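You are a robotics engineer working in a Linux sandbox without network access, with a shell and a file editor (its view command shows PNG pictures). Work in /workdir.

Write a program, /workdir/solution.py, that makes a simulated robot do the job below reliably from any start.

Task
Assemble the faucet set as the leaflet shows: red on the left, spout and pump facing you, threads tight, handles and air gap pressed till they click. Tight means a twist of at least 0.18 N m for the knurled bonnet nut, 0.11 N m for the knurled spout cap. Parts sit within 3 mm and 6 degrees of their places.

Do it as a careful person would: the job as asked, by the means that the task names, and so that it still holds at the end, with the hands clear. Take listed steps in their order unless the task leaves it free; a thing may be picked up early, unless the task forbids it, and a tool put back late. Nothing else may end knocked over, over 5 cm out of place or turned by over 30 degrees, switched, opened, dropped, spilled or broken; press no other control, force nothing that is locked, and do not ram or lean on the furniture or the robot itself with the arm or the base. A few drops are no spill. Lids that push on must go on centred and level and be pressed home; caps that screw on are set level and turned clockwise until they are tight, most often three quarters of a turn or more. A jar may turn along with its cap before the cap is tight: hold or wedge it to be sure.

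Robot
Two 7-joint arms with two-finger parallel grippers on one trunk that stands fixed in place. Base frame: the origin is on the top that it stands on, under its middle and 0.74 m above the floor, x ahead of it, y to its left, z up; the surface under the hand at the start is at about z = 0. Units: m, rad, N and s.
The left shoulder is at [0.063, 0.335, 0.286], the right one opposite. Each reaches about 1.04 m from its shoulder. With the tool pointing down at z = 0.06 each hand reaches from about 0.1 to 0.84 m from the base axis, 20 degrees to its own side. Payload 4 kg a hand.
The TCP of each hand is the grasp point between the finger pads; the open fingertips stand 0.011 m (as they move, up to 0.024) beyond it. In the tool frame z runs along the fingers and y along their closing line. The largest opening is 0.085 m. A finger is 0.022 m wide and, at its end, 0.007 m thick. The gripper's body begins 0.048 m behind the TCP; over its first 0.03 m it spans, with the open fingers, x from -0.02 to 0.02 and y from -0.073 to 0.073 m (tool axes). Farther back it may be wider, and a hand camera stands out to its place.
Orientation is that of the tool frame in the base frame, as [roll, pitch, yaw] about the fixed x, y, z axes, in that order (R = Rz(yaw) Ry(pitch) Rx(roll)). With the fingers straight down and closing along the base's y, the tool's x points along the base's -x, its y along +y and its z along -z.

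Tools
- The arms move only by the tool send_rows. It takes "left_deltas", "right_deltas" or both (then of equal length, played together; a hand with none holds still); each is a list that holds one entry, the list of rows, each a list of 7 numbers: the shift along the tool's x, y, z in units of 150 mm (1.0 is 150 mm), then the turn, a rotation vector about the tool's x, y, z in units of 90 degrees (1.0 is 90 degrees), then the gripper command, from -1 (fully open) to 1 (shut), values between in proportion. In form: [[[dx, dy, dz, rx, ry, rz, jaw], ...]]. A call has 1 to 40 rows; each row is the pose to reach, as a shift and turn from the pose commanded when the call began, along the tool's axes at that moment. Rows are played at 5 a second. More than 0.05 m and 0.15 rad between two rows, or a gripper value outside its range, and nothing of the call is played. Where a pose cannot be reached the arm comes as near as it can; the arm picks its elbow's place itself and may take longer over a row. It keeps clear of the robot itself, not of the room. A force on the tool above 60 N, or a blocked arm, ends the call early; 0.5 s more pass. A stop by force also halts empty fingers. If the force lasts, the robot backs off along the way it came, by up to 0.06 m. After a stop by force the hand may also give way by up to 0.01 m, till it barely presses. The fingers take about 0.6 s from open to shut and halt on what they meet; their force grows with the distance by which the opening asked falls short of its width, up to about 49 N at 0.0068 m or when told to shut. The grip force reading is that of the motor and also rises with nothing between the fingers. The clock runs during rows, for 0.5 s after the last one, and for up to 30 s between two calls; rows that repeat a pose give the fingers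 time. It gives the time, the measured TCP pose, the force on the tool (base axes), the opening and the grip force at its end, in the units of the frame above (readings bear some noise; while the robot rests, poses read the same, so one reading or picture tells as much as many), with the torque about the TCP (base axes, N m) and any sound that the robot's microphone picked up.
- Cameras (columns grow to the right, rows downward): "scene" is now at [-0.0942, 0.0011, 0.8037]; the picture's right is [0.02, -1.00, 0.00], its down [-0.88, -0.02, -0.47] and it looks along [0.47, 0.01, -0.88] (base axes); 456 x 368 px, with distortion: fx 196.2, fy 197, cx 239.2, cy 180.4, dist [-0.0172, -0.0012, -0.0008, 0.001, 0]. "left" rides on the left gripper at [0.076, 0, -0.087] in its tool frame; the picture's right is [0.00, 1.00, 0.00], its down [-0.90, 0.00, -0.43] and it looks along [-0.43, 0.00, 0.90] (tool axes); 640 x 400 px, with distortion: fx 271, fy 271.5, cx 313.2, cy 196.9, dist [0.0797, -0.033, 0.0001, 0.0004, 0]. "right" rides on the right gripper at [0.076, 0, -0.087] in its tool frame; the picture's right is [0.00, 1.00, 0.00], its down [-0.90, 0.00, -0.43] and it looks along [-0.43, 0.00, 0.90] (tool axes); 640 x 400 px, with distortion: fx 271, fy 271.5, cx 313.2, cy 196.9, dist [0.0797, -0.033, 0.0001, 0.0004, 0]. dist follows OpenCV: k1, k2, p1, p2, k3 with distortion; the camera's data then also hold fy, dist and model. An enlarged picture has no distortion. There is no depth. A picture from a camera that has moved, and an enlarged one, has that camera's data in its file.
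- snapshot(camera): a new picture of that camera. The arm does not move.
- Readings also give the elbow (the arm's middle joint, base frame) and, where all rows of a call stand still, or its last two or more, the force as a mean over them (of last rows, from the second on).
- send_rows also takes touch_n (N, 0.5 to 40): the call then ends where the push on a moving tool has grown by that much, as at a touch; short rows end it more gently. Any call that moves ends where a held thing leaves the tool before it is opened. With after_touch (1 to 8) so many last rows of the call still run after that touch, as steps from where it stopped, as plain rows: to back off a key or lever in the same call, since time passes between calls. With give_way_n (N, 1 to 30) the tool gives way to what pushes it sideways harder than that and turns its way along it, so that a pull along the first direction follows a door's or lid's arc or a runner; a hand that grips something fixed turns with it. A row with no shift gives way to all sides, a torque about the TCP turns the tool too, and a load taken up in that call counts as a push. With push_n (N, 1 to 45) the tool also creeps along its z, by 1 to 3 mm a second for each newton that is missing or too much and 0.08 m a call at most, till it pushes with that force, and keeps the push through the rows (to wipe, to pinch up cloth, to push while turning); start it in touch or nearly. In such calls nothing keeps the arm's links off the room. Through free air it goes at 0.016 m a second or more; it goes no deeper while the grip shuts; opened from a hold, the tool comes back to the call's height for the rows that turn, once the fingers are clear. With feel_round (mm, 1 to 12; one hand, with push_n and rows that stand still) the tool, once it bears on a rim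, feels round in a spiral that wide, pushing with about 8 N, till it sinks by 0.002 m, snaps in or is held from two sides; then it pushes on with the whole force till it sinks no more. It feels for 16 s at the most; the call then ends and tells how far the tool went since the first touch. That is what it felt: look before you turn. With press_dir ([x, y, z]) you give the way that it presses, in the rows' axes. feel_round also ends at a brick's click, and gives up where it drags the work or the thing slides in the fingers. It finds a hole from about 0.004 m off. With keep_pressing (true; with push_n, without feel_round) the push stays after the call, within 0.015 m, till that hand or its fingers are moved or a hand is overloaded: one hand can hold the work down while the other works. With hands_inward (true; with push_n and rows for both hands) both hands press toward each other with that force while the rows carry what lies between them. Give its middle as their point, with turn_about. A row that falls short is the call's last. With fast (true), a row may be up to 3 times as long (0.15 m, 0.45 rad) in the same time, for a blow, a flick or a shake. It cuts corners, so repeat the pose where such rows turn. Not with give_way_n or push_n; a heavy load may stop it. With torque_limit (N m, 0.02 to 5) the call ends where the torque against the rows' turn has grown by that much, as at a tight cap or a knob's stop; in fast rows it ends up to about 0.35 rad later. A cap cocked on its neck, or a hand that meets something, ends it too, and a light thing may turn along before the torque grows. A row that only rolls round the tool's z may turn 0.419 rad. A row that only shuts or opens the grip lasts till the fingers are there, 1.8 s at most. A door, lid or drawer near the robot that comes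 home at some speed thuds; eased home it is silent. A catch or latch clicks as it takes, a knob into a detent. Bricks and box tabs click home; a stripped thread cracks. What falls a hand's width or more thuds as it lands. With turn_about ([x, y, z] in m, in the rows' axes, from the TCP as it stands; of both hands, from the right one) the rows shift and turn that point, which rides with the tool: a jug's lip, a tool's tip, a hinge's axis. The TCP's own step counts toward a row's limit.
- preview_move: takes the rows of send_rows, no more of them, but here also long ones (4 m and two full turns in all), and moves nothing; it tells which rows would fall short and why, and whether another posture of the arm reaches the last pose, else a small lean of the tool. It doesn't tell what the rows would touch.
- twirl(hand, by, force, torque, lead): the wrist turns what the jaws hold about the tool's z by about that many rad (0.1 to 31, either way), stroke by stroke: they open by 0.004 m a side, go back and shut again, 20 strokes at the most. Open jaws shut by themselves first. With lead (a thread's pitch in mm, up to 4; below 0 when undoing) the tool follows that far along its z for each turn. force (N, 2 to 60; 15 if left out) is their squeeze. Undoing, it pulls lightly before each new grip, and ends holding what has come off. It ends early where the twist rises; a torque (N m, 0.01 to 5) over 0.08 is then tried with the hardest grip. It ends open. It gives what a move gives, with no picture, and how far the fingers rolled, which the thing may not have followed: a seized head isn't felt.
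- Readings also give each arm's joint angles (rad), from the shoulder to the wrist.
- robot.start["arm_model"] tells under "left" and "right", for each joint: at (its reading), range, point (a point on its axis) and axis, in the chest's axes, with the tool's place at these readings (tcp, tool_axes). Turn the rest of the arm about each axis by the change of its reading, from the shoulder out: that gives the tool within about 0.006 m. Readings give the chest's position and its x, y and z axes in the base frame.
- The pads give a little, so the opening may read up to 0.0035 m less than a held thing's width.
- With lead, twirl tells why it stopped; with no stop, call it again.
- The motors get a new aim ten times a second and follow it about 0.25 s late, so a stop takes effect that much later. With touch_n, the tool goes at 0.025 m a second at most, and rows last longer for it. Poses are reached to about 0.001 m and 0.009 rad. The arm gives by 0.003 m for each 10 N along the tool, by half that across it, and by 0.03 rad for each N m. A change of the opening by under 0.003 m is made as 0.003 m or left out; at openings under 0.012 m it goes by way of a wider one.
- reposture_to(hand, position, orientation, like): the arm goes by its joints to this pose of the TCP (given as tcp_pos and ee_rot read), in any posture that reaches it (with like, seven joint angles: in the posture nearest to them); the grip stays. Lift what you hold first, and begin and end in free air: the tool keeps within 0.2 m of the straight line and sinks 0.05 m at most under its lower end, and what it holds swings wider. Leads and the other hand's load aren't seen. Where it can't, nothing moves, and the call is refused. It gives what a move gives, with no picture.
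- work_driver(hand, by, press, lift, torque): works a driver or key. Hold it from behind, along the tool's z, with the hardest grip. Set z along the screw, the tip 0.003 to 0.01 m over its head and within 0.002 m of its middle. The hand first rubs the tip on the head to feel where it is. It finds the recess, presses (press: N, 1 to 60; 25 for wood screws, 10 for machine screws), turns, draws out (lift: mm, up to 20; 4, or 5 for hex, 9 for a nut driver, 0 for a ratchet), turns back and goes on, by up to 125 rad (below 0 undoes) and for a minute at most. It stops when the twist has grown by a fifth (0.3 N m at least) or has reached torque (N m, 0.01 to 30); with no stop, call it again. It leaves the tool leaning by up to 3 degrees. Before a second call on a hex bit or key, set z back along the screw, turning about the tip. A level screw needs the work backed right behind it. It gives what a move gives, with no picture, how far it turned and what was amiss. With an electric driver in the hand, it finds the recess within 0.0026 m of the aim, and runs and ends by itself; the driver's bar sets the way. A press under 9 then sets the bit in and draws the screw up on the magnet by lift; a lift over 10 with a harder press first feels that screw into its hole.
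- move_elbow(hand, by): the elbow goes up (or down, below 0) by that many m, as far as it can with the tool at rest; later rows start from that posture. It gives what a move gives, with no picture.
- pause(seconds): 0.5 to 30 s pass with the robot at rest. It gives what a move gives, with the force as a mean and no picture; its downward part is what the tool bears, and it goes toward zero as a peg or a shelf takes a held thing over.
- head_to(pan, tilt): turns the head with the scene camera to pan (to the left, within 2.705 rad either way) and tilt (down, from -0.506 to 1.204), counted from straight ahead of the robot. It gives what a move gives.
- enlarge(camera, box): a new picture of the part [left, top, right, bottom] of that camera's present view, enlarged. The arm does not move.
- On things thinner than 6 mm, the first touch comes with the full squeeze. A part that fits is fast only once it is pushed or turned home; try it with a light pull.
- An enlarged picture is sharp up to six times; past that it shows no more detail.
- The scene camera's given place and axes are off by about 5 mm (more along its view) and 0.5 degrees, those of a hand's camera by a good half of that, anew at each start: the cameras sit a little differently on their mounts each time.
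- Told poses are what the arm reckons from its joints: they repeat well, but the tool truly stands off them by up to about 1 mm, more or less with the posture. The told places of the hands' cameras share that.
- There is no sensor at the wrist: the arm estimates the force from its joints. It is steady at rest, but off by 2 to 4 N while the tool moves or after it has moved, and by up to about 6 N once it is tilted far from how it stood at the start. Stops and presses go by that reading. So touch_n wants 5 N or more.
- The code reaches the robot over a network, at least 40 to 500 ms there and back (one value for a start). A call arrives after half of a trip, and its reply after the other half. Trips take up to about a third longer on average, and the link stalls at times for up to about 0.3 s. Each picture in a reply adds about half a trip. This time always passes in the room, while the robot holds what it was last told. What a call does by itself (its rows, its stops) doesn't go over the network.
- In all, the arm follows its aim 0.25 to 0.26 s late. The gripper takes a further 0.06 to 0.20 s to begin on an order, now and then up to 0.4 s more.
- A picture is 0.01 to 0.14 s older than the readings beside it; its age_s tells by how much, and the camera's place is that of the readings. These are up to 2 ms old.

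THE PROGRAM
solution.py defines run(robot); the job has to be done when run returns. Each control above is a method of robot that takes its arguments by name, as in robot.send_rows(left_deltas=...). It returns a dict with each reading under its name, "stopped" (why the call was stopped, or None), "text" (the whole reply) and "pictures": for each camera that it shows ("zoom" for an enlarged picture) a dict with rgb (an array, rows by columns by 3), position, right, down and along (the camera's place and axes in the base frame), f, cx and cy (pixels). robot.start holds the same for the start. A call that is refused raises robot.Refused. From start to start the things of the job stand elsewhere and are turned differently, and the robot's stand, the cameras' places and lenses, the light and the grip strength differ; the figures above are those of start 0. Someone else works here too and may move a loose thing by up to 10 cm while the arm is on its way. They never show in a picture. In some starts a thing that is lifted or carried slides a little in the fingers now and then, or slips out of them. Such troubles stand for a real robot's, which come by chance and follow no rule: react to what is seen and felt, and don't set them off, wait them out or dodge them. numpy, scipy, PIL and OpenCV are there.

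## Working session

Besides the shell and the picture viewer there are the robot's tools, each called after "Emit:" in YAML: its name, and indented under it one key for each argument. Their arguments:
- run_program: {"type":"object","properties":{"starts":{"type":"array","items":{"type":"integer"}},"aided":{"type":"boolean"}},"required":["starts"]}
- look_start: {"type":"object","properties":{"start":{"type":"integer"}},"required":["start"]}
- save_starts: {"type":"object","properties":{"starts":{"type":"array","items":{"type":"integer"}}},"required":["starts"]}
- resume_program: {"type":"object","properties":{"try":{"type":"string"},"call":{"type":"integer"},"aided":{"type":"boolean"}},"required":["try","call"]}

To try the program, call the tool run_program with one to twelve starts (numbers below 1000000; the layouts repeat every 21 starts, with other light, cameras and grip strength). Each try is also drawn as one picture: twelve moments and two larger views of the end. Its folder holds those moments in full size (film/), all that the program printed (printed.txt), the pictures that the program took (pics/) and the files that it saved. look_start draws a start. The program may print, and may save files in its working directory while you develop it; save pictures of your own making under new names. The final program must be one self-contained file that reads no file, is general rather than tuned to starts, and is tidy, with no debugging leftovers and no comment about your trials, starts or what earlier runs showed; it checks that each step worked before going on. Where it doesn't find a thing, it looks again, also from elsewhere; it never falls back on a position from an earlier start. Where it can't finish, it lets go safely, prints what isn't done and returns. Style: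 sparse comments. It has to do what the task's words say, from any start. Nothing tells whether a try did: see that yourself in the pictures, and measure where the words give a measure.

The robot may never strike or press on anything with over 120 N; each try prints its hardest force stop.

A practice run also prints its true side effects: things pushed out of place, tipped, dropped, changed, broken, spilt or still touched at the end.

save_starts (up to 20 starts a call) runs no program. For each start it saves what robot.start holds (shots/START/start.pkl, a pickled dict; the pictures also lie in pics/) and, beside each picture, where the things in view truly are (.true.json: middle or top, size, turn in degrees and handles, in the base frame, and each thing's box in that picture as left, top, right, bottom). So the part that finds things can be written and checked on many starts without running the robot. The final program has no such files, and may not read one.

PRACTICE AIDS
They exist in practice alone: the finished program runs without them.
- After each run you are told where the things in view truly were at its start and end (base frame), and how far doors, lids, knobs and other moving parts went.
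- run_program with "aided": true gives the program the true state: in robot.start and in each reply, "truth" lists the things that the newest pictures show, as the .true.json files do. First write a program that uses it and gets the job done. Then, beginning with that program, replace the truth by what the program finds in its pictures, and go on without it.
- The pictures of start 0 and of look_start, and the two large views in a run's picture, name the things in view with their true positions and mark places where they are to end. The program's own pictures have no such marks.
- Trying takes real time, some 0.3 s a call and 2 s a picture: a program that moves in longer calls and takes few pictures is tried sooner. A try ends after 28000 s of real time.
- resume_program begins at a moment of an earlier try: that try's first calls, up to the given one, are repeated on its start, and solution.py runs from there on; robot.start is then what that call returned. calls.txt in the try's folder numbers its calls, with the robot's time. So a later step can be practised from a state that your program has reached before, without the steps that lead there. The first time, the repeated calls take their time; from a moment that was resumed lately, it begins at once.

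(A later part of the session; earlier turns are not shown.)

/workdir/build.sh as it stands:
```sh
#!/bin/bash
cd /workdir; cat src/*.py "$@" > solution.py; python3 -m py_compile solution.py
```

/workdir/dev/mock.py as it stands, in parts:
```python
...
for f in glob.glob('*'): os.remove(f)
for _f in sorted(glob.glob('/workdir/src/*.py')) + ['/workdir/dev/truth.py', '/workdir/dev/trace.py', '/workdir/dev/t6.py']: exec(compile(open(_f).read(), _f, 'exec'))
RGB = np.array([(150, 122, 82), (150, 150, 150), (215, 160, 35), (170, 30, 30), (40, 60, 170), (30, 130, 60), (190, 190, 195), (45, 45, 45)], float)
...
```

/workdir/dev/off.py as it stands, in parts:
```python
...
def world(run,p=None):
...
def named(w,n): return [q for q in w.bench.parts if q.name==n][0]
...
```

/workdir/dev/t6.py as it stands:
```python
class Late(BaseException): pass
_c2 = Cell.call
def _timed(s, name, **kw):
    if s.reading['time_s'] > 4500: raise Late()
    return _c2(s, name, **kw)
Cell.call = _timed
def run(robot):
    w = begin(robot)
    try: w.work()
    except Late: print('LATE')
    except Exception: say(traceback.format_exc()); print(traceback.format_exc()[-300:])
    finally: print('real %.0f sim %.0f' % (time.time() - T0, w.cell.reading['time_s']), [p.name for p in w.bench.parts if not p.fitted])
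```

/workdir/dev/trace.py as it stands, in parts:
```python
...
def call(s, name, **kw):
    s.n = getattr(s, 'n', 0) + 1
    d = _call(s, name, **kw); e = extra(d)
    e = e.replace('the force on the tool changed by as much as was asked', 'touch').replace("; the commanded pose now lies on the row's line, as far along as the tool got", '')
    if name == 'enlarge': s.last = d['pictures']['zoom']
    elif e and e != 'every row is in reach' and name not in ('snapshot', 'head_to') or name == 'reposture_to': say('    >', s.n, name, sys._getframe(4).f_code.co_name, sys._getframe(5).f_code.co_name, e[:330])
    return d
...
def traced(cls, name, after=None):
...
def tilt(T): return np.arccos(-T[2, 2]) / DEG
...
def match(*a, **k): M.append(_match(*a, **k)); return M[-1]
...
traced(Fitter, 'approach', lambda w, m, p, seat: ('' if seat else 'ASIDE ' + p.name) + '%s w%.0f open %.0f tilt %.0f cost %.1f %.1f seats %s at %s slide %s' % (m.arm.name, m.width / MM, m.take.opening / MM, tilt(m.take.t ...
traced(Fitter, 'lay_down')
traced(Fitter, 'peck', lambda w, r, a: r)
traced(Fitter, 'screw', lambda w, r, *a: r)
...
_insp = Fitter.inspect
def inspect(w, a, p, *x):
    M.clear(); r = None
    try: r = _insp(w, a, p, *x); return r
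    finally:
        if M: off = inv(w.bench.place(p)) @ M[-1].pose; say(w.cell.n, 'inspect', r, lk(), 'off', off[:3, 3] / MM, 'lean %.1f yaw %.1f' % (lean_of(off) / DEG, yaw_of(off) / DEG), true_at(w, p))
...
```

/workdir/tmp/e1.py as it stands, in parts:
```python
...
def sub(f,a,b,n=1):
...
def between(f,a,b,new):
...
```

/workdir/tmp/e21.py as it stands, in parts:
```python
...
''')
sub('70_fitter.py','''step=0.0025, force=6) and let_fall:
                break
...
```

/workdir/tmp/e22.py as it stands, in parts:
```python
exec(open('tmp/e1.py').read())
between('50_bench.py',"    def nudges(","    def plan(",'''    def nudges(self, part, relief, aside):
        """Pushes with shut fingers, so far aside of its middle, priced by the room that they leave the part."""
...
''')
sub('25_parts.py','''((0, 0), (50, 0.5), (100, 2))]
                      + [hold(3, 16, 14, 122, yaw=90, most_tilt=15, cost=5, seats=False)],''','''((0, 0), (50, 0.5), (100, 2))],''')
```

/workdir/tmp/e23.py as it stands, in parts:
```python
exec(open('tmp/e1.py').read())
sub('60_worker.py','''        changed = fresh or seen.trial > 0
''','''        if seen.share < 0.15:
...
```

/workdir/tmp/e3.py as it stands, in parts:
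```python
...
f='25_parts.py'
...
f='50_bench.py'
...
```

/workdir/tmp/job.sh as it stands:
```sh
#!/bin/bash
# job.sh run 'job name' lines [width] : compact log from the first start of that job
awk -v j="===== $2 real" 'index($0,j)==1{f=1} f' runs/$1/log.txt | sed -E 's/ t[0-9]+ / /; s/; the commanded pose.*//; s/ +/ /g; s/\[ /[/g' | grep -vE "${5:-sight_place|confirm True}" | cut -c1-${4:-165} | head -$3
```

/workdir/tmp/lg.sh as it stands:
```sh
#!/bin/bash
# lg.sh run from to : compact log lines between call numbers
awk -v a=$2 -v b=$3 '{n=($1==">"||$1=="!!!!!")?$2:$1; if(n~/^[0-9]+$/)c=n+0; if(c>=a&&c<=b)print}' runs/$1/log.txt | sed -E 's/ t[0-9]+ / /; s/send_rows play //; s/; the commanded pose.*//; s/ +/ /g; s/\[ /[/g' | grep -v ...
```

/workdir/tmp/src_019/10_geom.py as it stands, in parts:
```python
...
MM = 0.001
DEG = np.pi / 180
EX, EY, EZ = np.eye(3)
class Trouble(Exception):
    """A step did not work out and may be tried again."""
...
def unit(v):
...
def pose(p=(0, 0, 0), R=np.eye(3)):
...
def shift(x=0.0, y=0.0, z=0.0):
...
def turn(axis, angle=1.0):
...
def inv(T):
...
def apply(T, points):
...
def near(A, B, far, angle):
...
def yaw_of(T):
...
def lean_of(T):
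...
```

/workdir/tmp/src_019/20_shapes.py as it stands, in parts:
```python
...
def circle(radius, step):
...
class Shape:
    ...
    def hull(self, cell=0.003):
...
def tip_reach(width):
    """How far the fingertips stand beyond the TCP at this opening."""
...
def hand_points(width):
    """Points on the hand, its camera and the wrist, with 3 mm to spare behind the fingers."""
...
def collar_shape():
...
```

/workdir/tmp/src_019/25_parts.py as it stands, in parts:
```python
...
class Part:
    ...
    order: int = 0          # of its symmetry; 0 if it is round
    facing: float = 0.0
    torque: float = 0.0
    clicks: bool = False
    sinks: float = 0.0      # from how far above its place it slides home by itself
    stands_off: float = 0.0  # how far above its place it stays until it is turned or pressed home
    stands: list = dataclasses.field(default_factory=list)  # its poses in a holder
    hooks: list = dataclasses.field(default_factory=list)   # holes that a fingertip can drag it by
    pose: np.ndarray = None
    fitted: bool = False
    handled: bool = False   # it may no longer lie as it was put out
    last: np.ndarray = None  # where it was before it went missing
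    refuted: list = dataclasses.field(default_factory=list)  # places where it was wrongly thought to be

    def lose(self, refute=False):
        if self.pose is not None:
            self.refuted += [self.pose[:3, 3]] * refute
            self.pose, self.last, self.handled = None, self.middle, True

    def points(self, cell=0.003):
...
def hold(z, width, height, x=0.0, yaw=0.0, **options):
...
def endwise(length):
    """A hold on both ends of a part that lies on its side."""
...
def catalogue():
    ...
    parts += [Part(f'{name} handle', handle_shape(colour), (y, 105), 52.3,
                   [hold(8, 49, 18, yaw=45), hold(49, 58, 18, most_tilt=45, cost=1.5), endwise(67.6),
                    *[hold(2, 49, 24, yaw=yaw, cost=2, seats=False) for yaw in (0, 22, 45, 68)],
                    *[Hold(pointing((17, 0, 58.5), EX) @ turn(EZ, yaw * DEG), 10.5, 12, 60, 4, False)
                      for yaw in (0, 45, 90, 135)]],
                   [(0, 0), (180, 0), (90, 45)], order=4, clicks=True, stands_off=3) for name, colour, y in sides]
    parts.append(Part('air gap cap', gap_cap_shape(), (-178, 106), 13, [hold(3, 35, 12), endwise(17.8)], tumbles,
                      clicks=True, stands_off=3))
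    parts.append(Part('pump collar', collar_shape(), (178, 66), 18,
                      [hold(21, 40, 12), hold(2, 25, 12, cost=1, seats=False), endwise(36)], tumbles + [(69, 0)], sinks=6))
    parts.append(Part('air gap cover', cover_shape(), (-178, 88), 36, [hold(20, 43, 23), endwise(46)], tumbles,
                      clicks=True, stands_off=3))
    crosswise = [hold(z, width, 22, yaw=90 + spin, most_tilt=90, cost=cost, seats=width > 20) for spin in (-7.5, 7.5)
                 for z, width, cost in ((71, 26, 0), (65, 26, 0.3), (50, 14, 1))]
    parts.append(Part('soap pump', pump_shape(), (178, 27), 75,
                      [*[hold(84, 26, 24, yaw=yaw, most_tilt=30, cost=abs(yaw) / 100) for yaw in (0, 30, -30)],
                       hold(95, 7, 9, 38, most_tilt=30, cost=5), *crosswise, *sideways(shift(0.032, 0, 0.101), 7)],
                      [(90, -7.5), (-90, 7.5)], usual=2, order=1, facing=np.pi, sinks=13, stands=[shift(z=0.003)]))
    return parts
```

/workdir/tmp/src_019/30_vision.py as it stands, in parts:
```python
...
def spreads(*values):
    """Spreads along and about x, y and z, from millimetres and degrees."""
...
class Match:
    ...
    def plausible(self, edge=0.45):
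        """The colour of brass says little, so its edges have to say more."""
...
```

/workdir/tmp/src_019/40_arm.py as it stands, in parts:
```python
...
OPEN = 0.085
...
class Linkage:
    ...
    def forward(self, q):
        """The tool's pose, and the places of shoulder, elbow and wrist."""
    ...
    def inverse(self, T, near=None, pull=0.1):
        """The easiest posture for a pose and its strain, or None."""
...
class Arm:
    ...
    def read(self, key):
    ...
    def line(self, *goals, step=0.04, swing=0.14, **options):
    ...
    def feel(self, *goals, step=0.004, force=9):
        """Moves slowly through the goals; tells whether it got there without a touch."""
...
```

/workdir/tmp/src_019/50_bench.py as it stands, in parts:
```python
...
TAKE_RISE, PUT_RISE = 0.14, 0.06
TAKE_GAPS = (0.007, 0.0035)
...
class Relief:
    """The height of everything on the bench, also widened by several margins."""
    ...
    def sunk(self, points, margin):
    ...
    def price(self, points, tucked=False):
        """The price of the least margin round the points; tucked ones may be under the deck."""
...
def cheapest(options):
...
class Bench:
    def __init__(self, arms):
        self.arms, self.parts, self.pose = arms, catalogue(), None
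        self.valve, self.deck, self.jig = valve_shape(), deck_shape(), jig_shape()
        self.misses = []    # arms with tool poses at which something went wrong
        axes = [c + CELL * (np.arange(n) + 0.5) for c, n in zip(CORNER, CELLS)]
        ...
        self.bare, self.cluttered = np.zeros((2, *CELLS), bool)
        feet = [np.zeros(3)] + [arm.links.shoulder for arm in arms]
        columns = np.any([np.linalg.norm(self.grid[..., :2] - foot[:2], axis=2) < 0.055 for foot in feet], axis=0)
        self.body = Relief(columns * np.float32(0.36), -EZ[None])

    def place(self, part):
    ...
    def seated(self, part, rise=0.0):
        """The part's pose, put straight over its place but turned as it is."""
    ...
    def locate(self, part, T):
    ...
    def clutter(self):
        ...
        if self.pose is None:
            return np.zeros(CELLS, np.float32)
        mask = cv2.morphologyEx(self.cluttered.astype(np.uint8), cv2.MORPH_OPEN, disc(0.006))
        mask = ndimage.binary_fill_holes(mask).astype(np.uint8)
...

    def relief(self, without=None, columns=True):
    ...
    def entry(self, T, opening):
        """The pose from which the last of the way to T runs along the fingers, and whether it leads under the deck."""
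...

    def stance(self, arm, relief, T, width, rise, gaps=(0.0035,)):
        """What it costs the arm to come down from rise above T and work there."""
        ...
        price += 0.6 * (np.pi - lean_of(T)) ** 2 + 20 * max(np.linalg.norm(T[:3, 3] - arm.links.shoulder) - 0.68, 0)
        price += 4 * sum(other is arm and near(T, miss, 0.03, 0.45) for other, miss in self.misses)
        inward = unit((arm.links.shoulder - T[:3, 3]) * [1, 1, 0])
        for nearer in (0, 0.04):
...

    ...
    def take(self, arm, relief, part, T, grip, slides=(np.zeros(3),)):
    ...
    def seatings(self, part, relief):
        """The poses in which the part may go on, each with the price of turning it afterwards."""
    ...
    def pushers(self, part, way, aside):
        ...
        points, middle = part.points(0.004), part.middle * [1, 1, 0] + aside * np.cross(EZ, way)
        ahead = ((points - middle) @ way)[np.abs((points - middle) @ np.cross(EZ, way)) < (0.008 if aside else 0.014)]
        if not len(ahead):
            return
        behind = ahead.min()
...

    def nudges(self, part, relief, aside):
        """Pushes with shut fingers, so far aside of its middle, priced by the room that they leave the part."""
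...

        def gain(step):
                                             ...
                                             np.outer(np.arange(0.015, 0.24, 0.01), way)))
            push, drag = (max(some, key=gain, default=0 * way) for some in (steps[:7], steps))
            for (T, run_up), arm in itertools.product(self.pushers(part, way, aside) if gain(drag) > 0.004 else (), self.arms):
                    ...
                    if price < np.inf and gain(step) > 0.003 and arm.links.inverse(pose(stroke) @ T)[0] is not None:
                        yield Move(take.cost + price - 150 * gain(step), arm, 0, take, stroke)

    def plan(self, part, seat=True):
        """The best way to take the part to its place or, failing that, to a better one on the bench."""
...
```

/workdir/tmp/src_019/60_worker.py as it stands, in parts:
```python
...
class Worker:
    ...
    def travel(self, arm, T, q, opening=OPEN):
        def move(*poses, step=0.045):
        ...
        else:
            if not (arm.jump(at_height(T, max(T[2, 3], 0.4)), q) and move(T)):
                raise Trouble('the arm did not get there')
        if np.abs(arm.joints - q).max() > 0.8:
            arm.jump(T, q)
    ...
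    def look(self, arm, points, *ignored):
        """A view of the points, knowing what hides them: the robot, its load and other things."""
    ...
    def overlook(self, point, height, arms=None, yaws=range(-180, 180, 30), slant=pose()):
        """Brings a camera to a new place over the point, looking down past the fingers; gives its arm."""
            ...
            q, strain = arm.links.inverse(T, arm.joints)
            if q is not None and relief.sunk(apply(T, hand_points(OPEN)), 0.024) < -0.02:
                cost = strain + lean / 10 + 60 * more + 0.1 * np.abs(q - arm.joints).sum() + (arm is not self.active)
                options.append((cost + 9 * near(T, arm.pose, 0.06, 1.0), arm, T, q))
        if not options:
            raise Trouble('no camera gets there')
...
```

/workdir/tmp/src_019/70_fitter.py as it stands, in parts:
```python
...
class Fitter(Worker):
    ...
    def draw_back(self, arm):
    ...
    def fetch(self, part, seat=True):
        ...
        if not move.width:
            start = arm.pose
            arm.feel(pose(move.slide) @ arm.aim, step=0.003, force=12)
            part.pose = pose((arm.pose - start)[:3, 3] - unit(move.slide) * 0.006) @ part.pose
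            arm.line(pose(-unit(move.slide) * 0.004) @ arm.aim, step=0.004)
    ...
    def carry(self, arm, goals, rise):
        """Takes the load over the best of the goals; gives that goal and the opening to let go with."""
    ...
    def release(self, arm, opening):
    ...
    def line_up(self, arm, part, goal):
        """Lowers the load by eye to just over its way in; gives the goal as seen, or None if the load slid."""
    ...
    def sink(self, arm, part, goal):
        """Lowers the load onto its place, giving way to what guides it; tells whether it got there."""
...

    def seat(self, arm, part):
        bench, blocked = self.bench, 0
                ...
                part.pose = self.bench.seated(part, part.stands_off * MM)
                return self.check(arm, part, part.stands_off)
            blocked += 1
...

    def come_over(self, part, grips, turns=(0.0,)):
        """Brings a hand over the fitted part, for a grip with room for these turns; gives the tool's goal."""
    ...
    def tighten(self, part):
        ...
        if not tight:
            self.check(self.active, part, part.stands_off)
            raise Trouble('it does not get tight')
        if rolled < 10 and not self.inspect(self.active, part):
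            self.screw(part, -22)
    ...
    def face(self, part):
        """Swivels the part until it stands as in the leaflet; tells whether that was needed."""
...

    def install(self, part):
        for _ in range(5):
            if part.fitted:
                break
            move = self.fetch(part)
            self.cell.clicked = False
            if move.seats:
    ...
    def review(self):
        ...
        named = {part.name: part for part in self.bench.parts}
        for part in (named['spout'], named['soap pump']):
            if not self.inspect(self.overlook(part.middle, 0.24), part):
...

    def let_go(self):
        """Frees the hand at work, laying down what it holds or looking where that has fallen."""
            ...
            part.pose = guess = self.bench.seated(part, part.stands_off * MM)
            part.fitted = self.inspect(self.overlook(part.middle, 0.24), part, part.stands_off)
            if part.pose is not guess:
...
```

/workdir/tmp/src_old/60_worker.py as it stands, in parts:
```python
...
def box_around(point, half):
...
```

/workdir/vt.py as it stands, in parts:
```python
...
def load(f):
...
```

```bash
cd /workdir && cat > tmp/e20.py <<'EOF'
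exec(open('tmp/e1.py').read())
F='70_fitter.py'
between(F,'    def seat(self, arm, part):','    def come_over(','''    def duck(self, arm, part):
        """Opens wide and lowers the hand, so that what juts out over a finger comes off it and is not dragged along."""
        relief, arm.load, arm.opening = self.bench.relief(part), None, 0.052
        hand, ahead = hand_points(arm.opening), arm.aim @ shift(z=tip_reach(arm.width) - tip_reach(arm.opening))
        room = -max(relief.sunk(apply(T, hand), 0.002) for T in (ahead, self.bench.entry(ahead, arm.opening)[0]))
        arm.line(ahead, ahead)
        arm.feel(shift(z=-np.clip(room - 0.006, 0, 0.02)) @ ahead, step=0.003, force=7)
        self.draw_back(arm)

    def seat(self, arm, part):
        bench, blocked = self.bench, 0
        for _ in range(5):
            goal, opening = self.carry(arm, bench.seatings(part, bench.relief(part)), part.entry * MM + PUT_RISE)
            goal = self.line_up(arm, part, goal)
            if goal is None:
                continue
            if self.sink(arm, part, goal):
                x, y, _ = np.abs(apply(arm.held, part.shape.hull())).T
                if ((x < 0.03) & (y > arm.width / 2 + 0.012)).any():
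                    self.duck(arm, part)
                else:
                    self.release(arm, opening)
                part.pose = bench.seated(part, part.stands_off * MM)
                return self.check(part, part.stands_off, arm)
            blocked += 1
            if blocked == 2:
                break
        raise Trouble('it does not go on')

    def inspect(self, part, high=0.0, arm=None):
        """Tells whether the part is seen to sit on its place, at most so many mm too high."""
        place, swivels = self.bench.place(part), part.order == 1
        for arm in (None if swivels else arm, None):
            box = box_around(part.points(0.01), 0.025 if swivels else 0.008)
            view = self.look(arm or self.overlook(part.middle, 0.24), box, part)
            frame, start = pose(place[:3, 3] + EZ * (part.middle - place[:3, 3])), part.pose
            if part.order:
                trials = [(start @ turn(EZ, yaw * DEG), spreads(2, 2, 1.5, 0.7, 0.7, 7)) for yaw in (0, 18, -18, 38, -38)]
                start = start @ turn(EZ, yaw_of(inv(start) @ match(view, part.shape, trials, frame).pose))
            trials = [(start, spreads(1.5, 1.5, 1.5, 0.7, 0.7, 3)), (start, spreads(4, 4, 4, 5, 5, 8))]
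            trials += [(shift(z=rise) @ start, spreads(4, 4, 4, 6, 6, 10)) for rise in (0.008, 0.016)]
            seen = match(view, part.shape, trials, frame, 0.12)
            there, off = seen.plausible() and seen.weight > 2.5, apply(seen.pose @ inv(place), frame[:3, 3]) - frame[:3, 3]
            if there and np.less([np.hypot(*off[:2]), off[2], lean_of(seen.pose)], [0.006, (high + 3) * MM, 4 * DEG]).all():
                part.pose = seen.pose
                part.pose = self.bench.seated(part, high * MM)
                return True
        if there:
            part.pose = seen.pose
        return False

    def check(self, part, high=0.0, arm=None):
        part.fitted = self.inspect(part, high, arm)
        if not part.fitted:
            if part.socket and not self.inspect(part.socket):
                part.socket.fitted = False
                part.lose()
            raise Trouble('it does not sit right')

''')
sub(F,'self.check(self.active, part, part.stands_off)','self.check(part, part.stands_off, self.active)')
sub(F,'not self.inspect(self.active, part):','not self.inspect(part, 0, self.active):')
sub(F,'self.check(arm, part, part.stands_off)','self.check(part, part.stands_off, arm)',2)
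sub(F,'''    def install(self, part):
        for _ in range(5):''','''    def install(self, part):
        if part.fitted and part.order == 1:
            self.check(part)
        if part.socket and not part.socket.fitted:
            self.install(part.socket)
        for _ in range(5):''')
between(F,'        for part in (named[\'spout\'], named[\'soap pump\']):','    def let_go','''        if not self.inspect(named['spout']):
            raise Trouble('the spout is not seen in its place')
        if self.face(named['spout']):
            self.tighten(named['spout cap'])
        self.install(named['soap pump'])

''')
sub(F,'self.inspect(self.overlook(part.middle, 0.24), part, part.stands_off)','self.inspect(part, part.stands_off)')
P='25_parts.py'
sub(P,"    pose: np.ndarray = None\n","    socket: 'Part' = None   # a loose part that it stands in\n    pose: np.ndarray = None\n")
sub(P,"    parts.append(Part('pump collar', collar_shape(), (178, 66), 18,\n                      [hold(21, 40, 12), hold(2, 25, 12, cost=1, seats=False), endwise(36)], tumbles + [(69, 0)], sinks=6))",
 "    collar = Part('pump collar', collar_shape(), (178, 66), 18,\n                  [hold(21, 40, 12), hold(2, 25, 12, cost=1, seats=False), endwise(36)], tumbles + [(69, 0)], sinks=6)\n    parts.append(collar)")
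sub(P,"sinks=13, stands=[shift(z=0.003)]))","sinks=13, stands=[shift(z=0.003)],\n                      socket=collar))")
B='50_bench.py'
sub(B,"""        columns = np.any([np.linalg.norm(self.grid[..., :2] - foot[:2], axis=2) < 0.055 for foot in feet], axis=0)
        self.body = Relief(columns * np.float32(0.36), -EZ[None])
""","""        away = np.min([np.linalg.norm(self.grid[..., :2] - foot[:2], axis=2) for foot in feet], axis=0)
        self.body, self.shaded = Relief((away < 0.055) * np.float32(0.36), -EZ[None]), away < 0.1
""")
sub(B,"cv2.morphologyEx(self.cluttered.astype(np.uint8), cv2.MORPH_OPEN","cv2.morphologyEx((self.cluttered & ~self.shaded).astype(np.uint8), cv2.MORPH_OPEN")
sub(B,"        price += 4 * sum(other is arm and near(T, miss, 0.03, 0.45) for other, miss in self.misses)\n","        price += 4 * self.missed(arm, T)\n")
sub(B,"    def stance(self, arm,","""    def missed(self, arm, T):
        return sum(other is arm and near(T, miss, 0.03, 0.45) for other, miss in self.misses)

    def stance(self, arm,""")
sub(B,"""        ahead = ((points - middle) @ way)[np.abs((points - middle) @ np.cross(EZ, way)) < (0.008 if aside else 0.014)]
        if not len(ahead):
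""","""        across = (points - middle) @ np.cross(EZ, way)
        ahead = ((points - middle) @ way)[np.abs(across) < (0.008 if aside else 0.014)]
        if not len(ahead) or aside and np.ptp(across) < 0.06:
""")
W='60_worker.py'
sub(W,"""            if q is not None and relief.sunk(apply(T, hand_points(OPEN)), 0.024) < -0.02:
                cost = strain + lean / 10 + 60 * more + 0.1 * np.abs(q - arm.joints).sum() + (arm is not self.active)
                options.append((cost + 9 * near(T, arm.pose, 0.06, 1.0), arm, T, q))
""","""            hand, other = apply(T, hand_points(OPEN)), arm.links.shoulder[:2] * [1, -1]
            if q is not None and relief.sunk(hand, 0.024) < -0.02 and np.linalg.norm(hand[:, :2] - other, axis=1).min() > 0.09:
                cost = strain + lean / 10 + 60 * more + 0.1 * np.abs(q - arm.joints).sum() + (arm is not self.active)
                options.append((cost + 9 * (near(T, arm.pose, 0.06, 1.0) + self.bench.missed(arm, T)), arm, T, q))
""")
sub(W,"""move(T)):
                raise""","""move(T)):
                self.bench.misses.append((arm, T))
                raise""")
EOF
python3 tmp/e20.py && python3 - <<'EOF'
import re
s=open('/workdir/dev/trace.py').read()
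s=s.replace("def inspect(w, a, p, *x):\n    M.clear(); r = None\n    try: r = _insp(w, a, p, *x); return r","def inspect(w, p, *x):\n    M.clear(); r = None\n    try: r = _insp(w, p, *x); return r")
s=s.replace("traced(Fitter, 'lay_down')","traced(Fitter, 'lay_down')\ntraced(Fitter, 'duck', lambda w, r, a, p: 'tilt %.0f tcp z %.0f' % (tilt(a.pose), a.pose[2, 3] / MM))")
s=s.replace("sys._getframe(4).f_code.co_name, sys._getframe(5).f_code.co_name, e[:330]","*[f.name for f in traceback.extract_stack()[-5:-7:-1]], e[:330]")
open('/workdir/dev/trace.py','w').write(s)
EOF
cd /workdir; ./build.sh; timeout 300 python3 tmp/p5.py 019_start98:424 019_start98:456; cat tmp/p1.py; tmp/job.sh 019_start86 'soap pump' 400 150 | grep -E "approach|!!!|lay_down|sink" | head -40
```

```text
019_start98:424 air gap cap at [-161.26  136.88    9.43] lean 0 NONE 2s None
019_start98:456 air gap cap at [-167.67  133.51    9.73] lean 0 NONE 3s None
exec(open('dev/off.py').read()); exec(open('dev/truth.py').read())
import json
class Rb: pass
for s in map(int,sys.argv[1:]):
    r=Rb(); r.start=pickle.load(open(f'shots/{s}/start.pkl','rb')); c=Cell(r); b=Bench(c.arms)
    th=list({(t['name'],tuple(t['centre'])):t for cam in ('scene','left','right') for t in json.load(open(f'shots/{s}/pics/000_{cam}.true.json'))['things']}.values())
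    b.pose=true_parts(b.parts,th)
    out=[];t0=time.time()
    for part in b.parts:
        if part.pose is None: out.append(part.name+" ?"); continue
        for k in range(3):
            t1=time.time(); m=b.plan(part)
            if m.cost==np.inf: out.append(part.name+' NONE'); break
            if m.cost>5 or not m.seats or m.slide.any() or k: out.append('%s %s%.0f w%.0f c%.1f %s slide%s %.0fs'%(part.name,m.arm.name[0],np.arccos(-m.take.tool[2,2])/DEG,m.width/MM,m.cost,'S' if m.seats else 'lay',np.round(m.slide[:2]/MM),time.time()-t1))
            if m.width: break
            part.pose=pose(m.slide-unit(m.slide)*.006)@part.pose
        part.pose=b.place(part)
    print(s,'%.0fs'%(time.time()-t0),' | '.join(out),flush=True)
533 approach right w0 open 0 tilt 45 cost 1.0 2.2 seats False at [412.2 255.4 32.1] slide [27.2 27.2 0. ]
558 approach right w0 open 0 tilt 32 cost 1.1 2.1 seats False at [408.6 267.8 39.3] slide [30.1 30.1 0. ]
582 approach right w0 open 0 tilt 26 cost 1.2 2.0 seats False at [411.6 262.9 37.7] slide [30.1 30.1 0. ]
613 approach right w0 open 0 tilt 45 cost 1.0 2.2 seats False at [412.2 255.3 32.1] slide [27.2 27.2 0. ]
640 approach right w0 open 0 tilt 25 cost 1.2 1.5 seats False at [416. 268.9 45.6] slide [30.1 30.1 0. ]
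!!!!! 645 soap pump it cannot be taken in a way that fits
668 approach right w0 open 0 tilt 26 cost 4.6 2.0 seats False at [412.9 265.9 41.3] slide [30.1 30.1 0. ]
699 approach right w0 open 0 tilt 45 cost 0.6 2.2 seats False at [412.1 255.8 32.1] slide [33.4 33.4 0. ]
731 approach right w0 open 0 tilt 45 cost 1.0 2.2 seats False at [412.4 255.7 32.1] slide [27.2 27.2 0. ]
757 approach right w0 open 0 tilt 34 cost 1.1 3.5 seats False at [409.7 266.6 38.5] slide [30.1 30.1 0. ]
788 approach right w0 open 0 tilt 45 cost 1.0 2.2 seats False at [412.6 255.9 32.1] slide [27.2 27.2 0. ]
!!!!! 793 soap pump it cannot be taken in a way that fits
817 approach right w0 open 0 tilt 23 cost 15.5 1.4 seats False at [423.3 273.2 49.2] slide [33.6 33.6 0. ]
849 approach right w0 open 0 tilt 30 cost 2.6 2.1 seats False at [414.3 266.7 34.7] slide [27.2 27.2 0. ]
874 approach right w0 open 0 tilt 19 cost 0.2 1.4 seats False at [417.8 265.6 45.9] slide [27.2 27.2 0. ]
898 approach right w0 open 0 tilt 20 cost 0.2 1.5 seats False at [418.1 267. 46.2] slide [27.2 27.2 0. ]
923 approach right w0 open 0 tilt 22 cost 1.9 1.5 seats False at [419.1 267.4 46.4] slide [33.6 33.6 0. ]
!!!!! 928 soap pump it cannot be taken in a way that fits
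951 approach left w0 open 0 tilt 30 cost 3.4 1.2 seats False at [416.8 258.5 33.8] slide [27.2 27.2 0. ]
970 approach left w0 open 0 tilt 24 cost 0.9 1.1 seats False at [414.2 314.5 35.2] slide [65.8 27.3 0. ]
995 approach left w0 open 0 tilt 17 cost -4.3 0.0 seats False at [605.3 312.9 36.5] slide [-83.1 34.4 0. ]
1018 approach left w7 open 21 tilt 7 cost 10.2 6.0 seats False at [514. 347.8 32.1] slide [0. 0. 0.]
1031 lay_down 
1045 approach left w26 open 40 tilt 30 cost 4.1 0.2 seats True at [646.1 240.4 30.9] slide [0. 0. 0.]
1065 sink True tilt 60 off [-0.4 -7.1 -1.8] F [3. -2.7 0.2] TRUE [-30. 178. 92.] yaw -90.0 tilt 0 z [0.037, 0.147]
```

```bash
cd /workdir && tmp/lg.sh 019_start86 505 600 XXX 190; python3 tmp/v11.py 019_start86 533 019_start86 558
```

```text
505 sight_place shift [2.7 1. -0.1] 0.80
508 load w42.5 moved [0. 0. 0.] [0. 0. 0.] like 0.95 0.99 0.98 w8.4 #0 err[3.2 0.2 -0.9] lean 0/0
509 sight_place shift [2.6 0.8 -0.2] 0.77
 > 510 line stopped in row 19 (right hand): touch
 feel went [0.9 -0.5 -41.6] tip 111.5 foot 88.5 F [1.9 -2.7 -0.2] [28. 33. 6.]
 push went [0.4 0.1 -0.2] tip 111.3 foot 88.3 F [1.4 -2.9 8.8] [34. 45. 5.]
512 load w42.5 moved [0. 0. 0.] [0. 0. 0.] like 0.97 0.95 0.98 w7.9 #0 err[3.4 0.7 -0.7] lean 0/0
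512 sink True tilt 30 off [1.1 -0.1 0.5] F [1.4 -2.9 8.8] TRUE [0. -178. 112.] yaw 20.0 tilt 0 z [0.089, 0.135]
515 inspect True like 0.98 0.97 1.00 w8.9 #0 off [2.4 2. -0.3] lean 0.2 yaw 0.2 TRUE [0. -178. 112.] yaw 20.0 tilt 0 z [0.089, 0.135]
519 sight_place shift [0.9 0.8 0. ] 0.67
 > 522 line stopped in row 16 (right hand): touch
 feel went [-0.3 0. -40.1] tip 134.7 F [3.5 -2.2 2.2] [20. 16. 17.]
 > 523 push heard: snap
 push went [-0.1 0.2 -1.1] tip 133.6 F [-3.2 -3.8 28.8] [30. 36. 0.]
===== soap pump real 1364
529 confirm True like 0.84 0.98 0.80 w6.5 #0 err[0.6 -0.3 0. ] lean 90/90
533 confirm True like 0.86 0.96 0.79 w6.5 #0 err[0. -0.9 -0. ] lean 90/90
533 approach right w0 open 0 tilt 45 cost 1.0 2.2 seats False at [412.2 255.4 32.1] slide [27.2 27.2 0. ]
535 reach_in miss [0.3 -0.6 -0.2]
546 confirm True like 0.82 0.96 0.98 w7.4 #3 / 0.19 0.32 0.92 w-1.7 #0 / 0.33 0.33 0.86 w-0.3 #0 err[2.3 0.3 -2.9] lean 87/90
554 confirm True like 0.84 0.97 0.90 w7.2 #0 / 0.84 0.97 0.90 w7.2 #0 / 0.84 0.97 0.90 w7.3 #0 err[0.2 -0.1 -0. ] lean 90/90
558 confirm True like 0.79 0.96 0.92 w6.8 #0 / 0.79 0.96 0.92 w6.8 #0 / 0.80 0.96 0.92 w6.9 #0 err[0. 0.3 -0. ] lean 90/90
558 approach right w0 open 0 tilt 32 cost 1.1 2.1 seats False at [408.6 267.8 39.3] slide [30.1 30.1 0. ]
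560 reach_in miss [0.8 0.2 0.3]
570 confirm True like 0.56 0.73 0.99 w2.6 #3 / 0.22 0.41 1.00 w-1.6 #0 / 0.35 0.25 0.97 w-0.3 #0 err[6.9 3.3 0.3] lean 88/90
578 confirm True like 0.85 0.97 0.90 w7.5 #0 / 0.85 0.97 0.90 w7.6 #0 / 0.85 0.97 0.90 w7.6 #0 err[0.7 0.1 -0. ] lean 90/90
582 confirm True like 0.83 0.97 0.90 w7.4 #0 / 0.83 0.97 0.90 w7.4 #0 / 0.84 0.97 0.90 w7.4 #0 err[0.5 -0.1 -0. ] lean 90/90
582 approach right w0 open 0 tilt 26 cost 1.2 2.0 seats False at [411.6 262.9 37.7] slide [30.1 30.1 0. ]
584 reach_in miss [0. -0.4 -0.5]
594 confirm False like 0.23 0.41 0.96 w-1.2 #0 / 0.20 0.42 1.00 w-1.7 #0 / 0.27 0.24 1.00 w-0.8 #0 err[25.9 25.6 0.5] lean 90/90
600 seek soap pump [413.1 283. 13. ] err[-0.1 -1. 0. ] lean 90/90
019_start86 runs/019_start86/v0530_spot.pk [114.43 423.64  11.91]
019_start86 runs/019_start86/v0555_spot.pk [113.86 423.9   11.89]
```

View /workdir/tmp/a.png

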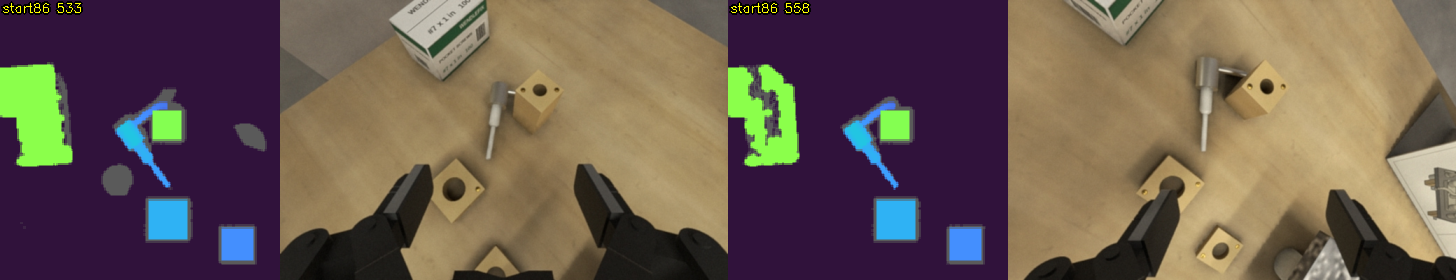

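```bash
cd /workdir && cat > tmp/p6.py <<'EOF'
exec(open('dev/off.py').read())
run,n=sys.argv[1].split(':')
f=[f for f in sorted(glob.glob(f'runs/{run}/v*_spot.pk')) if int(f.split('/v')[1][:4])<=int(n)][-1]
p=pickle.load(open(f,'rb')); w=world(run,p); part=named(w,p['job']); b=w.bench; b.locate(part,part.pose)
print(part.middle/MM, b.pose[:3,3]/MM)
relief=b.relief(part)
import collections
for arm in w.arms:
  for g in part.grips:
    why=collections.Counter()
    for S in part.twins:
        T=part.pose@S@g.tool
        if T[2,2]>0.05: why['up']+=1; continue
        hand=hand_points(g.width+0.007)
        if b.body.price(apply(T,hand))==np.inf: why['body']+=1; continue
        if relief.price(apply(T,hand))==np.inf: why['relief']+=1; continue
        q,s=arm.links.inverse(T)
        if q is None: why['ik']+=1; continue
        st=b.stance(arm,relief,T,g.width,TAKE_RISE,TAKE_GAPS)
        if st.cost==np.inf:
            fore=np.linspace(*arm.links.forward(q)[1][1:], 8)[:, None] + circle(1, 1) * 0.035 - EZ * 0.05
            why['forearm' if relief.sunk(fore,0.024)>0 else 'hover/entry']+=1
        else: why['ok%.0f'%st.cost]+=1
    if 'up' not in why: print(arm.name,'w%.0f'%(g.width/MM),'tilt %.0f'%(180-lean_of(g.tool)/DEG),g.tool[0,2].round(1),dict(why))
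EOF
python3 tmp/p6.py 019_start98:424
```

```text
[153.65 336.36   9.43] [314.65 199.17   0.  ]
left w35 tilt 90 1.0 {'body': 24}
left w35 tilt 75 1.0 {'body': 24}
left w35 tilt 60 0.9 {'body': 14, 'relief': 10}
left w35 tilt 45 0.7 {'body': 15, 'relief': 9}
left w35 tilt 30 0.5 {'body': 22, 'ik': 1, 'relief': 1}
left w35 tilt 15 0.3 {'body': 24}
left w35 tilt 0 0.0 {'body': 24}
left w35 tilt 15 -0.3 {'relief': 5, 'body': 19}
left w35 tilt 30 -0.5 {'relief': 8, 'body': 16}
left w35 tilt 45 -0.7 {'relief': 9, 'body': 15}
left w35 tilt 60 -0.9 {'body': 24}
left w35 tilt 75 -1.0 {'body': 24}
left w35 tilt 90 -1.0 {'body': 24}
left w18 tilt 90 0.0 {'body': 24}
left w18 tilt 90 0.0 {'body': 24}
right w35 tilt 90 1.0 {'body': 24}
right w35 tilt 75 1.0 {'body': 24}
right w35 tilt 60 0.9 {'body': 14, 'relief': 10}
right w35 tilt 45 0.7 {'body': 15, 'relief': 9}
right w35 tilt 30 0.5 {'body': 22, 'hover/entry': 1, 'relief': 1}
right w35 tilt 15 0.3 {'body': 24}
right w35 tilt 0 0.0 {'body': 24}
right w35 tilt 15 -0.3 {'relief': 5, 'body': 19}
right w35 tilt 30 -0.5 {'relief': 8, 'body': 16}
right w35 tilt 45 -0.7 {'relief': 9, 'body': 15}
right w35 tilt 60 -0.9 {'body': 24}
right w35 tilt 75 -1.0 {'body': 24}
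right w35 tilt 90 -1.0 {'body': 24}
right w18 tilt 90 0.0 {'body': 24}
right w18 tilt 90 0.0 {'body': 24}
```

```bash
cd /workdir && cat > tmp/e21.py <<'EOF'
exec(open('tmp/e1.py').read())
B='50_bench.py'
sub(B,"(away < 0.055)","(away < 0.048)")
sub(B,"np.abs(across) < (0.008 if aside else 0.014)]","np.abs(across) < 0.006]")
sub(B,"""            push, drag = (""","""            tried = sum(np.linalg.norm(part.middle - at) < 0.015 and way @ other > 0.7 for at, other in part.pushes)
            push, drag = (""")
sub(B,"take.cost + price - 150 * gain(step)","take.cost + price + 6 * tried - 150 * gain(step)")
sub('25_parts.py',"\n    def lose(self","    pushes: list = dataclasses.field(default_factory=list)   # where it lay when it was pushed, and which way\n\n    def lose(self")
sub('70_fitter.py',"""            start = arm.pose
            arm.feel(pose(move.slide)""","""            start = arm.pose
            part.pushes.append((part.middle, unit(move.slide)))
            arm.feel(pose(move.slide)""")
EOF
python3 tmp/e21.py; ./build.sh; python3 tmp/p6.py 019_start98:424 | grep -E "ok|ik|hover|fore"; timeout 300 python3 tmp/p5.py 019_start98:424 019_start98:456 019_start86:533
```

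```text
left w35 tilt 30 0.5 {'body': 14, 'relief': 9, 'ik': 1}
left w35 tilt 15 0.3 {'body': 22, 'ik': 2}
right w35 tilt 30 0.5 {'body': 14, 'relief': 9, 'hover/entry': 1}
right w35 tilt 15 0.3 {'body': 22, 'ok8': 1, 'ik': 1}
019_start98:424 air gap cap at [-161.26  136.88    9.43] lean 0 right w35 tilt 15 cost 10.3 take 7.7 seats True slide [0. 0. 0.] 1s None
019_start98:456 air gap cap at [-167.67  133.51    9.73] lean 0 left w35 tilt 60 cost 9.0 take 3.6 seats True slide [0. 0. 0.] 1s None
019_start86:533 soap pump at [114.43 423.64  11.91] lean 90 left w0 tilt 15 cost 0.7 take 3.0 seats False slide [22.96 55.43  0.  ] 4s None
```

```bash
cd /workdir && cat > tmp/p7.py <<'EOF'
exec(open('dev/off.py').read())
run,n=sys.argv[1].split(':')
f=[f for f in sorted(glob.glob(f'runs/{run}/v*_spot.pk')) if int(f.split('/v')[1][:4])<=int(n)][-1]
p=pickle.load(open(f,'rb')); w=world(run,p); part=named(w,p['job']); b=w.bench; b.locate(part,part.pose); T0=part.pose
for dx in (-12,-6,-3,0,3,6):
  out=[]
  for dy in (-8,0,8):
    part.pose=shift(dx*MM,dy*MM)@T0; m=b.plan(part)
    pu=cheapest(b.nudges(part,b.relief(part),0))
    f=lambda m:'NONE' if m.cost==np.inf else '%s w%.0f t%.0f c%.0f/%.0f %s'%(m.arm.name[0],m.width/MM,180-lean_of(m.take.tool)/DEG,m.cost,m.take.cost,np.round(m.slide[:2]/MM) if not m.width else '')
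    out.append(f(m)+' ['+f(pu)+']')
  print(dx,' | '.join(out),flush=True)
EOF
timeout 500 python3 tmp/p7.py 019_start98:424; grep -h "air gap cap" shots/14/pics/000_scene.true.json | head -2; python3 -c "
import json
print([t['centre'] for t in json.load(open('/workdir/shots/14/pics/000_scene.true.json'))['things'] if t['name']=='air gap cap'])"
```

```text
-12 NONE [NONE] | r w0 t30 c31/16 [22. 22.] [r w0 t30 c31/16 [22. 22.]] | r w35 t30 c20/17  [NONE]
-6 r w0 t30 c11/6 [18. 18.] [r w0 t30 c11/6 [18. 18.]] | r w0 t30 c8/6 [18. 18.] [r w0 t30 c8/6 [18. 18.]] | r w35 t30 c7/3  [r w0 t30 c8/7 [15. 15.]]
-3 r w0 t30 c12/6 [13. 13.] [r w0 t30 c12/6 [13. 13.]] | r w0 t30 c9/7 [10. 10.] [r w0 t30 c9/7 [10. 10.]] | r w35 t30 c10/7  [r w0 t30 c9/7 [10. 10.]]
0 r w0 t30 c22/17 [10. 10.] [r w0 t30 c22/17 [10. 10.]] | r w35 t15 c10/8  [r w0 t30 c12/6 [21. 21.]] | r w35 t15 c9/6  [NONE]
3 r w0 t15 c19/6 [ -0. -70.] [r w0 t15 c19/6 [ -0. -70.]] | r w35 t15 c6/4  [r w0 t15 c18/6 [ -0. -61.]] | r w35 t15 c6/4  [r w0 t15 c37/24 [ 15. -36.]]
6 r w35 t15 c12/9  [r w0 t15 c5/6 [ -0. -61.]] | r w35 t15 c6/3  [r w0 t15 c5/6 [ -0. -61.]] | r w35 t15 c5/2  [r w0 t15 c15/13 [ 21. -51.]]
{"time_s": 0.0, "things": [{"name": "hot cartridge", "centre": [0.19, 0.592, 0.032], "size": [0.027, 0.027, 0.064], "yaw": 143.0, "tilt": 0, "foot_top_z": [0.0, 0.064], "box": [103, 181, 114, 193]}, {"name": "cold cartridge", "centre": [0.328, -0.341, 0.032], "size": [0.027, 0.027, 0.064], "yaw": 170.0, "tilt": 0, "foot_top_z": [0.0, 0.064], "box": [368, 215, 381, 226]}, {"name": "deck plate", "centre": [0.121, 0.107, 0.01], "size": [0.26, 0.056, 0.02], "yaw": -98.0, "tilt": 0, "foot_top_z": [0.0, 0.02], "box": [193, 221, 270, 263]}, {"name": "swivel spout", "centre": [0.386, -0.185, 0.056], "size": [0.038, 0.202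, 0.096], "yaw": -90.0, "tilt": 3, "foot_top_z": [0.002, 0.11], "box": [325, 164, 342, 217]}, {"name": "soap pump collar", "centre": [0.497, 0.613, 0.018], "size": [0.04, 0.038, 0.036], "yaw": -54.0, "tilt": 0, "foot_top_z": [0.0, 0.036], "box": [139, 121, 148, 127]}, {"name": "soap pump", "centre": [0.463, 0.516, 0.009], "size": [0.026, 0.087, 0.109], "yaw": 92.0, "tilt": 90, "foot_top_z": [-0.01, 0.028], "box": [149, 126, 174, 147]}, {"name": "knurled bonnet nut", "centre": [0.285, 0.679, 0.009], "size": [0.041, 0.041, 0.018], "yaw": 72.0, "tilt": 0, "foot_top_z": [0.0, 0.018]}, {"name": "hot faucet handle", "centre": [0.43, 0.411, 0.034], "size": [0.058, 0.058, 0.067], "yaw": 127.0, "tilt": 0, "foot_top_z": [0.0, 0.067], "box": [172, 136, 188, 153]}, {"name": "knurled bonnet nut", "centre": [0.24, -0.356, 0.009], "size": [0.041, 0.041, 0.018], "yaw": 135.0, "tilt": 0, "foot_top_z": [0.0, 0.018], "box": [369, 242, 383, 255]}, {"name": "cold faucet handle", "centre": [0.43, -0.058, 0.034], "size": [0.058, 0.058, 0.067], "yaw": -26.0, "tilt": 0, "foot_top_z": [0.0, 0.067], "box": [288, 165, 306, 186]}, {"name": "knurled spout cap", "centre": [0.153, -0.103, 0.012], "size": [0.037, 0.037, 0.024], "yaw": 145.0, "tilt": 0, "foot_top_z": [0.0, 0.024], "box": [289, 246, 302, 259]}, {"name": "air gap cap", "centre": [0.152, 0.339, 0.009], "size": [0.035, 0.035, 0.018], "yaw": -169.0, "tilt": 0, "foot_top_z": [0.0, 0.018], "box": [164, 211, 175, 223]}, {"name": "air gap cover", "centre": [0.613, -0.047, 0.023], "size": [0.043, 0.043, 0.046], "yaw": 3.0, "tilt": 0, "foot_top_z": [0.0, 0.046], "box": [295, 133, 307, 147]}, {"name": "leaflet", "centre": [0.603, 0.22, 0.133], "size": [0.42, 0.193, 0.265], "yaw": -92.0, "tilt": 0, "foot_top_z": [0.0, 0.265], "box": [185, 57, 302, 161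]}]}
[[0.152, 0.339, 0.009]]
```

```bash
cd /workdir && ./build.sh dev/truth.py dev/trace.py dev/t6.py && OMP_NUM_THREADS=1 timeout 560 python3 dev/mock.py 1 'pump collar' 'soap pump' | tail -5; grep -c Traceback tmp/mock/log.txt; tail -12 tmp/mock/log.txt | cut -c1-200; cp -r src tmp/src_023
```

```text
last look: the spout is not seen in its place
last look: the spout is not seen in its place
Not done, since it gave up on the last look: last look
real 340 sim 1119 []
true off [('pump collar', np.float64(381.0))]
0
1165 t1039 duck tilt 90 tcp z 110
1169 inspect True like 0.84 0.45 1.00 w6.1 #0 / 0.85 0.45 1.00 w6.1 #0 off [0.6 0.1 2.3] lean 0.2 yaw 2.9 None
1177 inspect False like 0.63 0.45 0.69 w5.0 #0 / 0.65 0.47 0.73 w6.2 #0 / 0.89 0.45 0.80 w11.2 #2 off [ 3.1  0.5 16.1] lean 0.9 yaw -0.8 None
1187 inspect False like 0.87 0.46 0.80 w10.0 #0 / 0.89 0.45 0.83 w10.8 #0 / 0.89 0.45 0.83 w10.8 #0 off [ 3.3  0.2 16.9] lean 0.9 yaw -0.9 None
1197 inspect False like 0.87 0.46 0.81 w10.0 #0 / 0.85 0.45 0.86 w7.4 #0 / 0.84 0.45 0.85 w10.3 #0 off [ 3.4  0.3 17.5] lean 0.9 yaw -0.9 None
1207 inspect False like 0.86 0.46 0.82 w10.1 #0 / 0.85 0.44 0.86 w7.5 #0 / 0.83 0.45 0.86 w7.2 #0 off [ 3.3  0.3 17.7] lean 0.8 yaw -0.8 None
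1217 inspect False like 0.86 0.46 0.82 w10.1 #0 / 0.83 0.45 0.88 w7.2 #0 / 0.82 0.45 0.88 w7.1 #0 off [ 2.9  0.5 18.7] lean 1.0 yaw -0.8 None
1227 inspect False like 0.84 0.46 0.83 w9.7 #0 / 0.83 0.45 0.89 w7.3 #0 / 0.80 0.45 0.88 w7.1 #0 off [ 3.   0.4 19.2] lean 1.1 yaw -0.8 None
1237 inspect False like 0.85 0.46 0.84 w10.0 #0 / 0.82 0.44 0.89 w7.2 #0 / 0.81 0.44 0.89 w7.1 #0 off [ 3.   0.4 19.4] lean 1.2 yaw -0.8 None
1247 inspect False like 0.84 0.46 0.83 w9.7 #0 / 0.81 0.45 0.89 w7.1 #0 / 0.80 0.44 0.89 w7.0 #0 off [ 3.1  0.3 19.5] lean 1.2 yaw -0.8 None
1257 inspect False like 0.85 0.46 0.84 w9.8 #0 / 0.81 0.45 0.89 w7.1 #0 / 0.81 0.45 0.89 w7.1 #0 off [ 3.1  0.3 19.6] lean 1.1 yaw -0.8 None
    > 1263 reposture_to jump travel 
```

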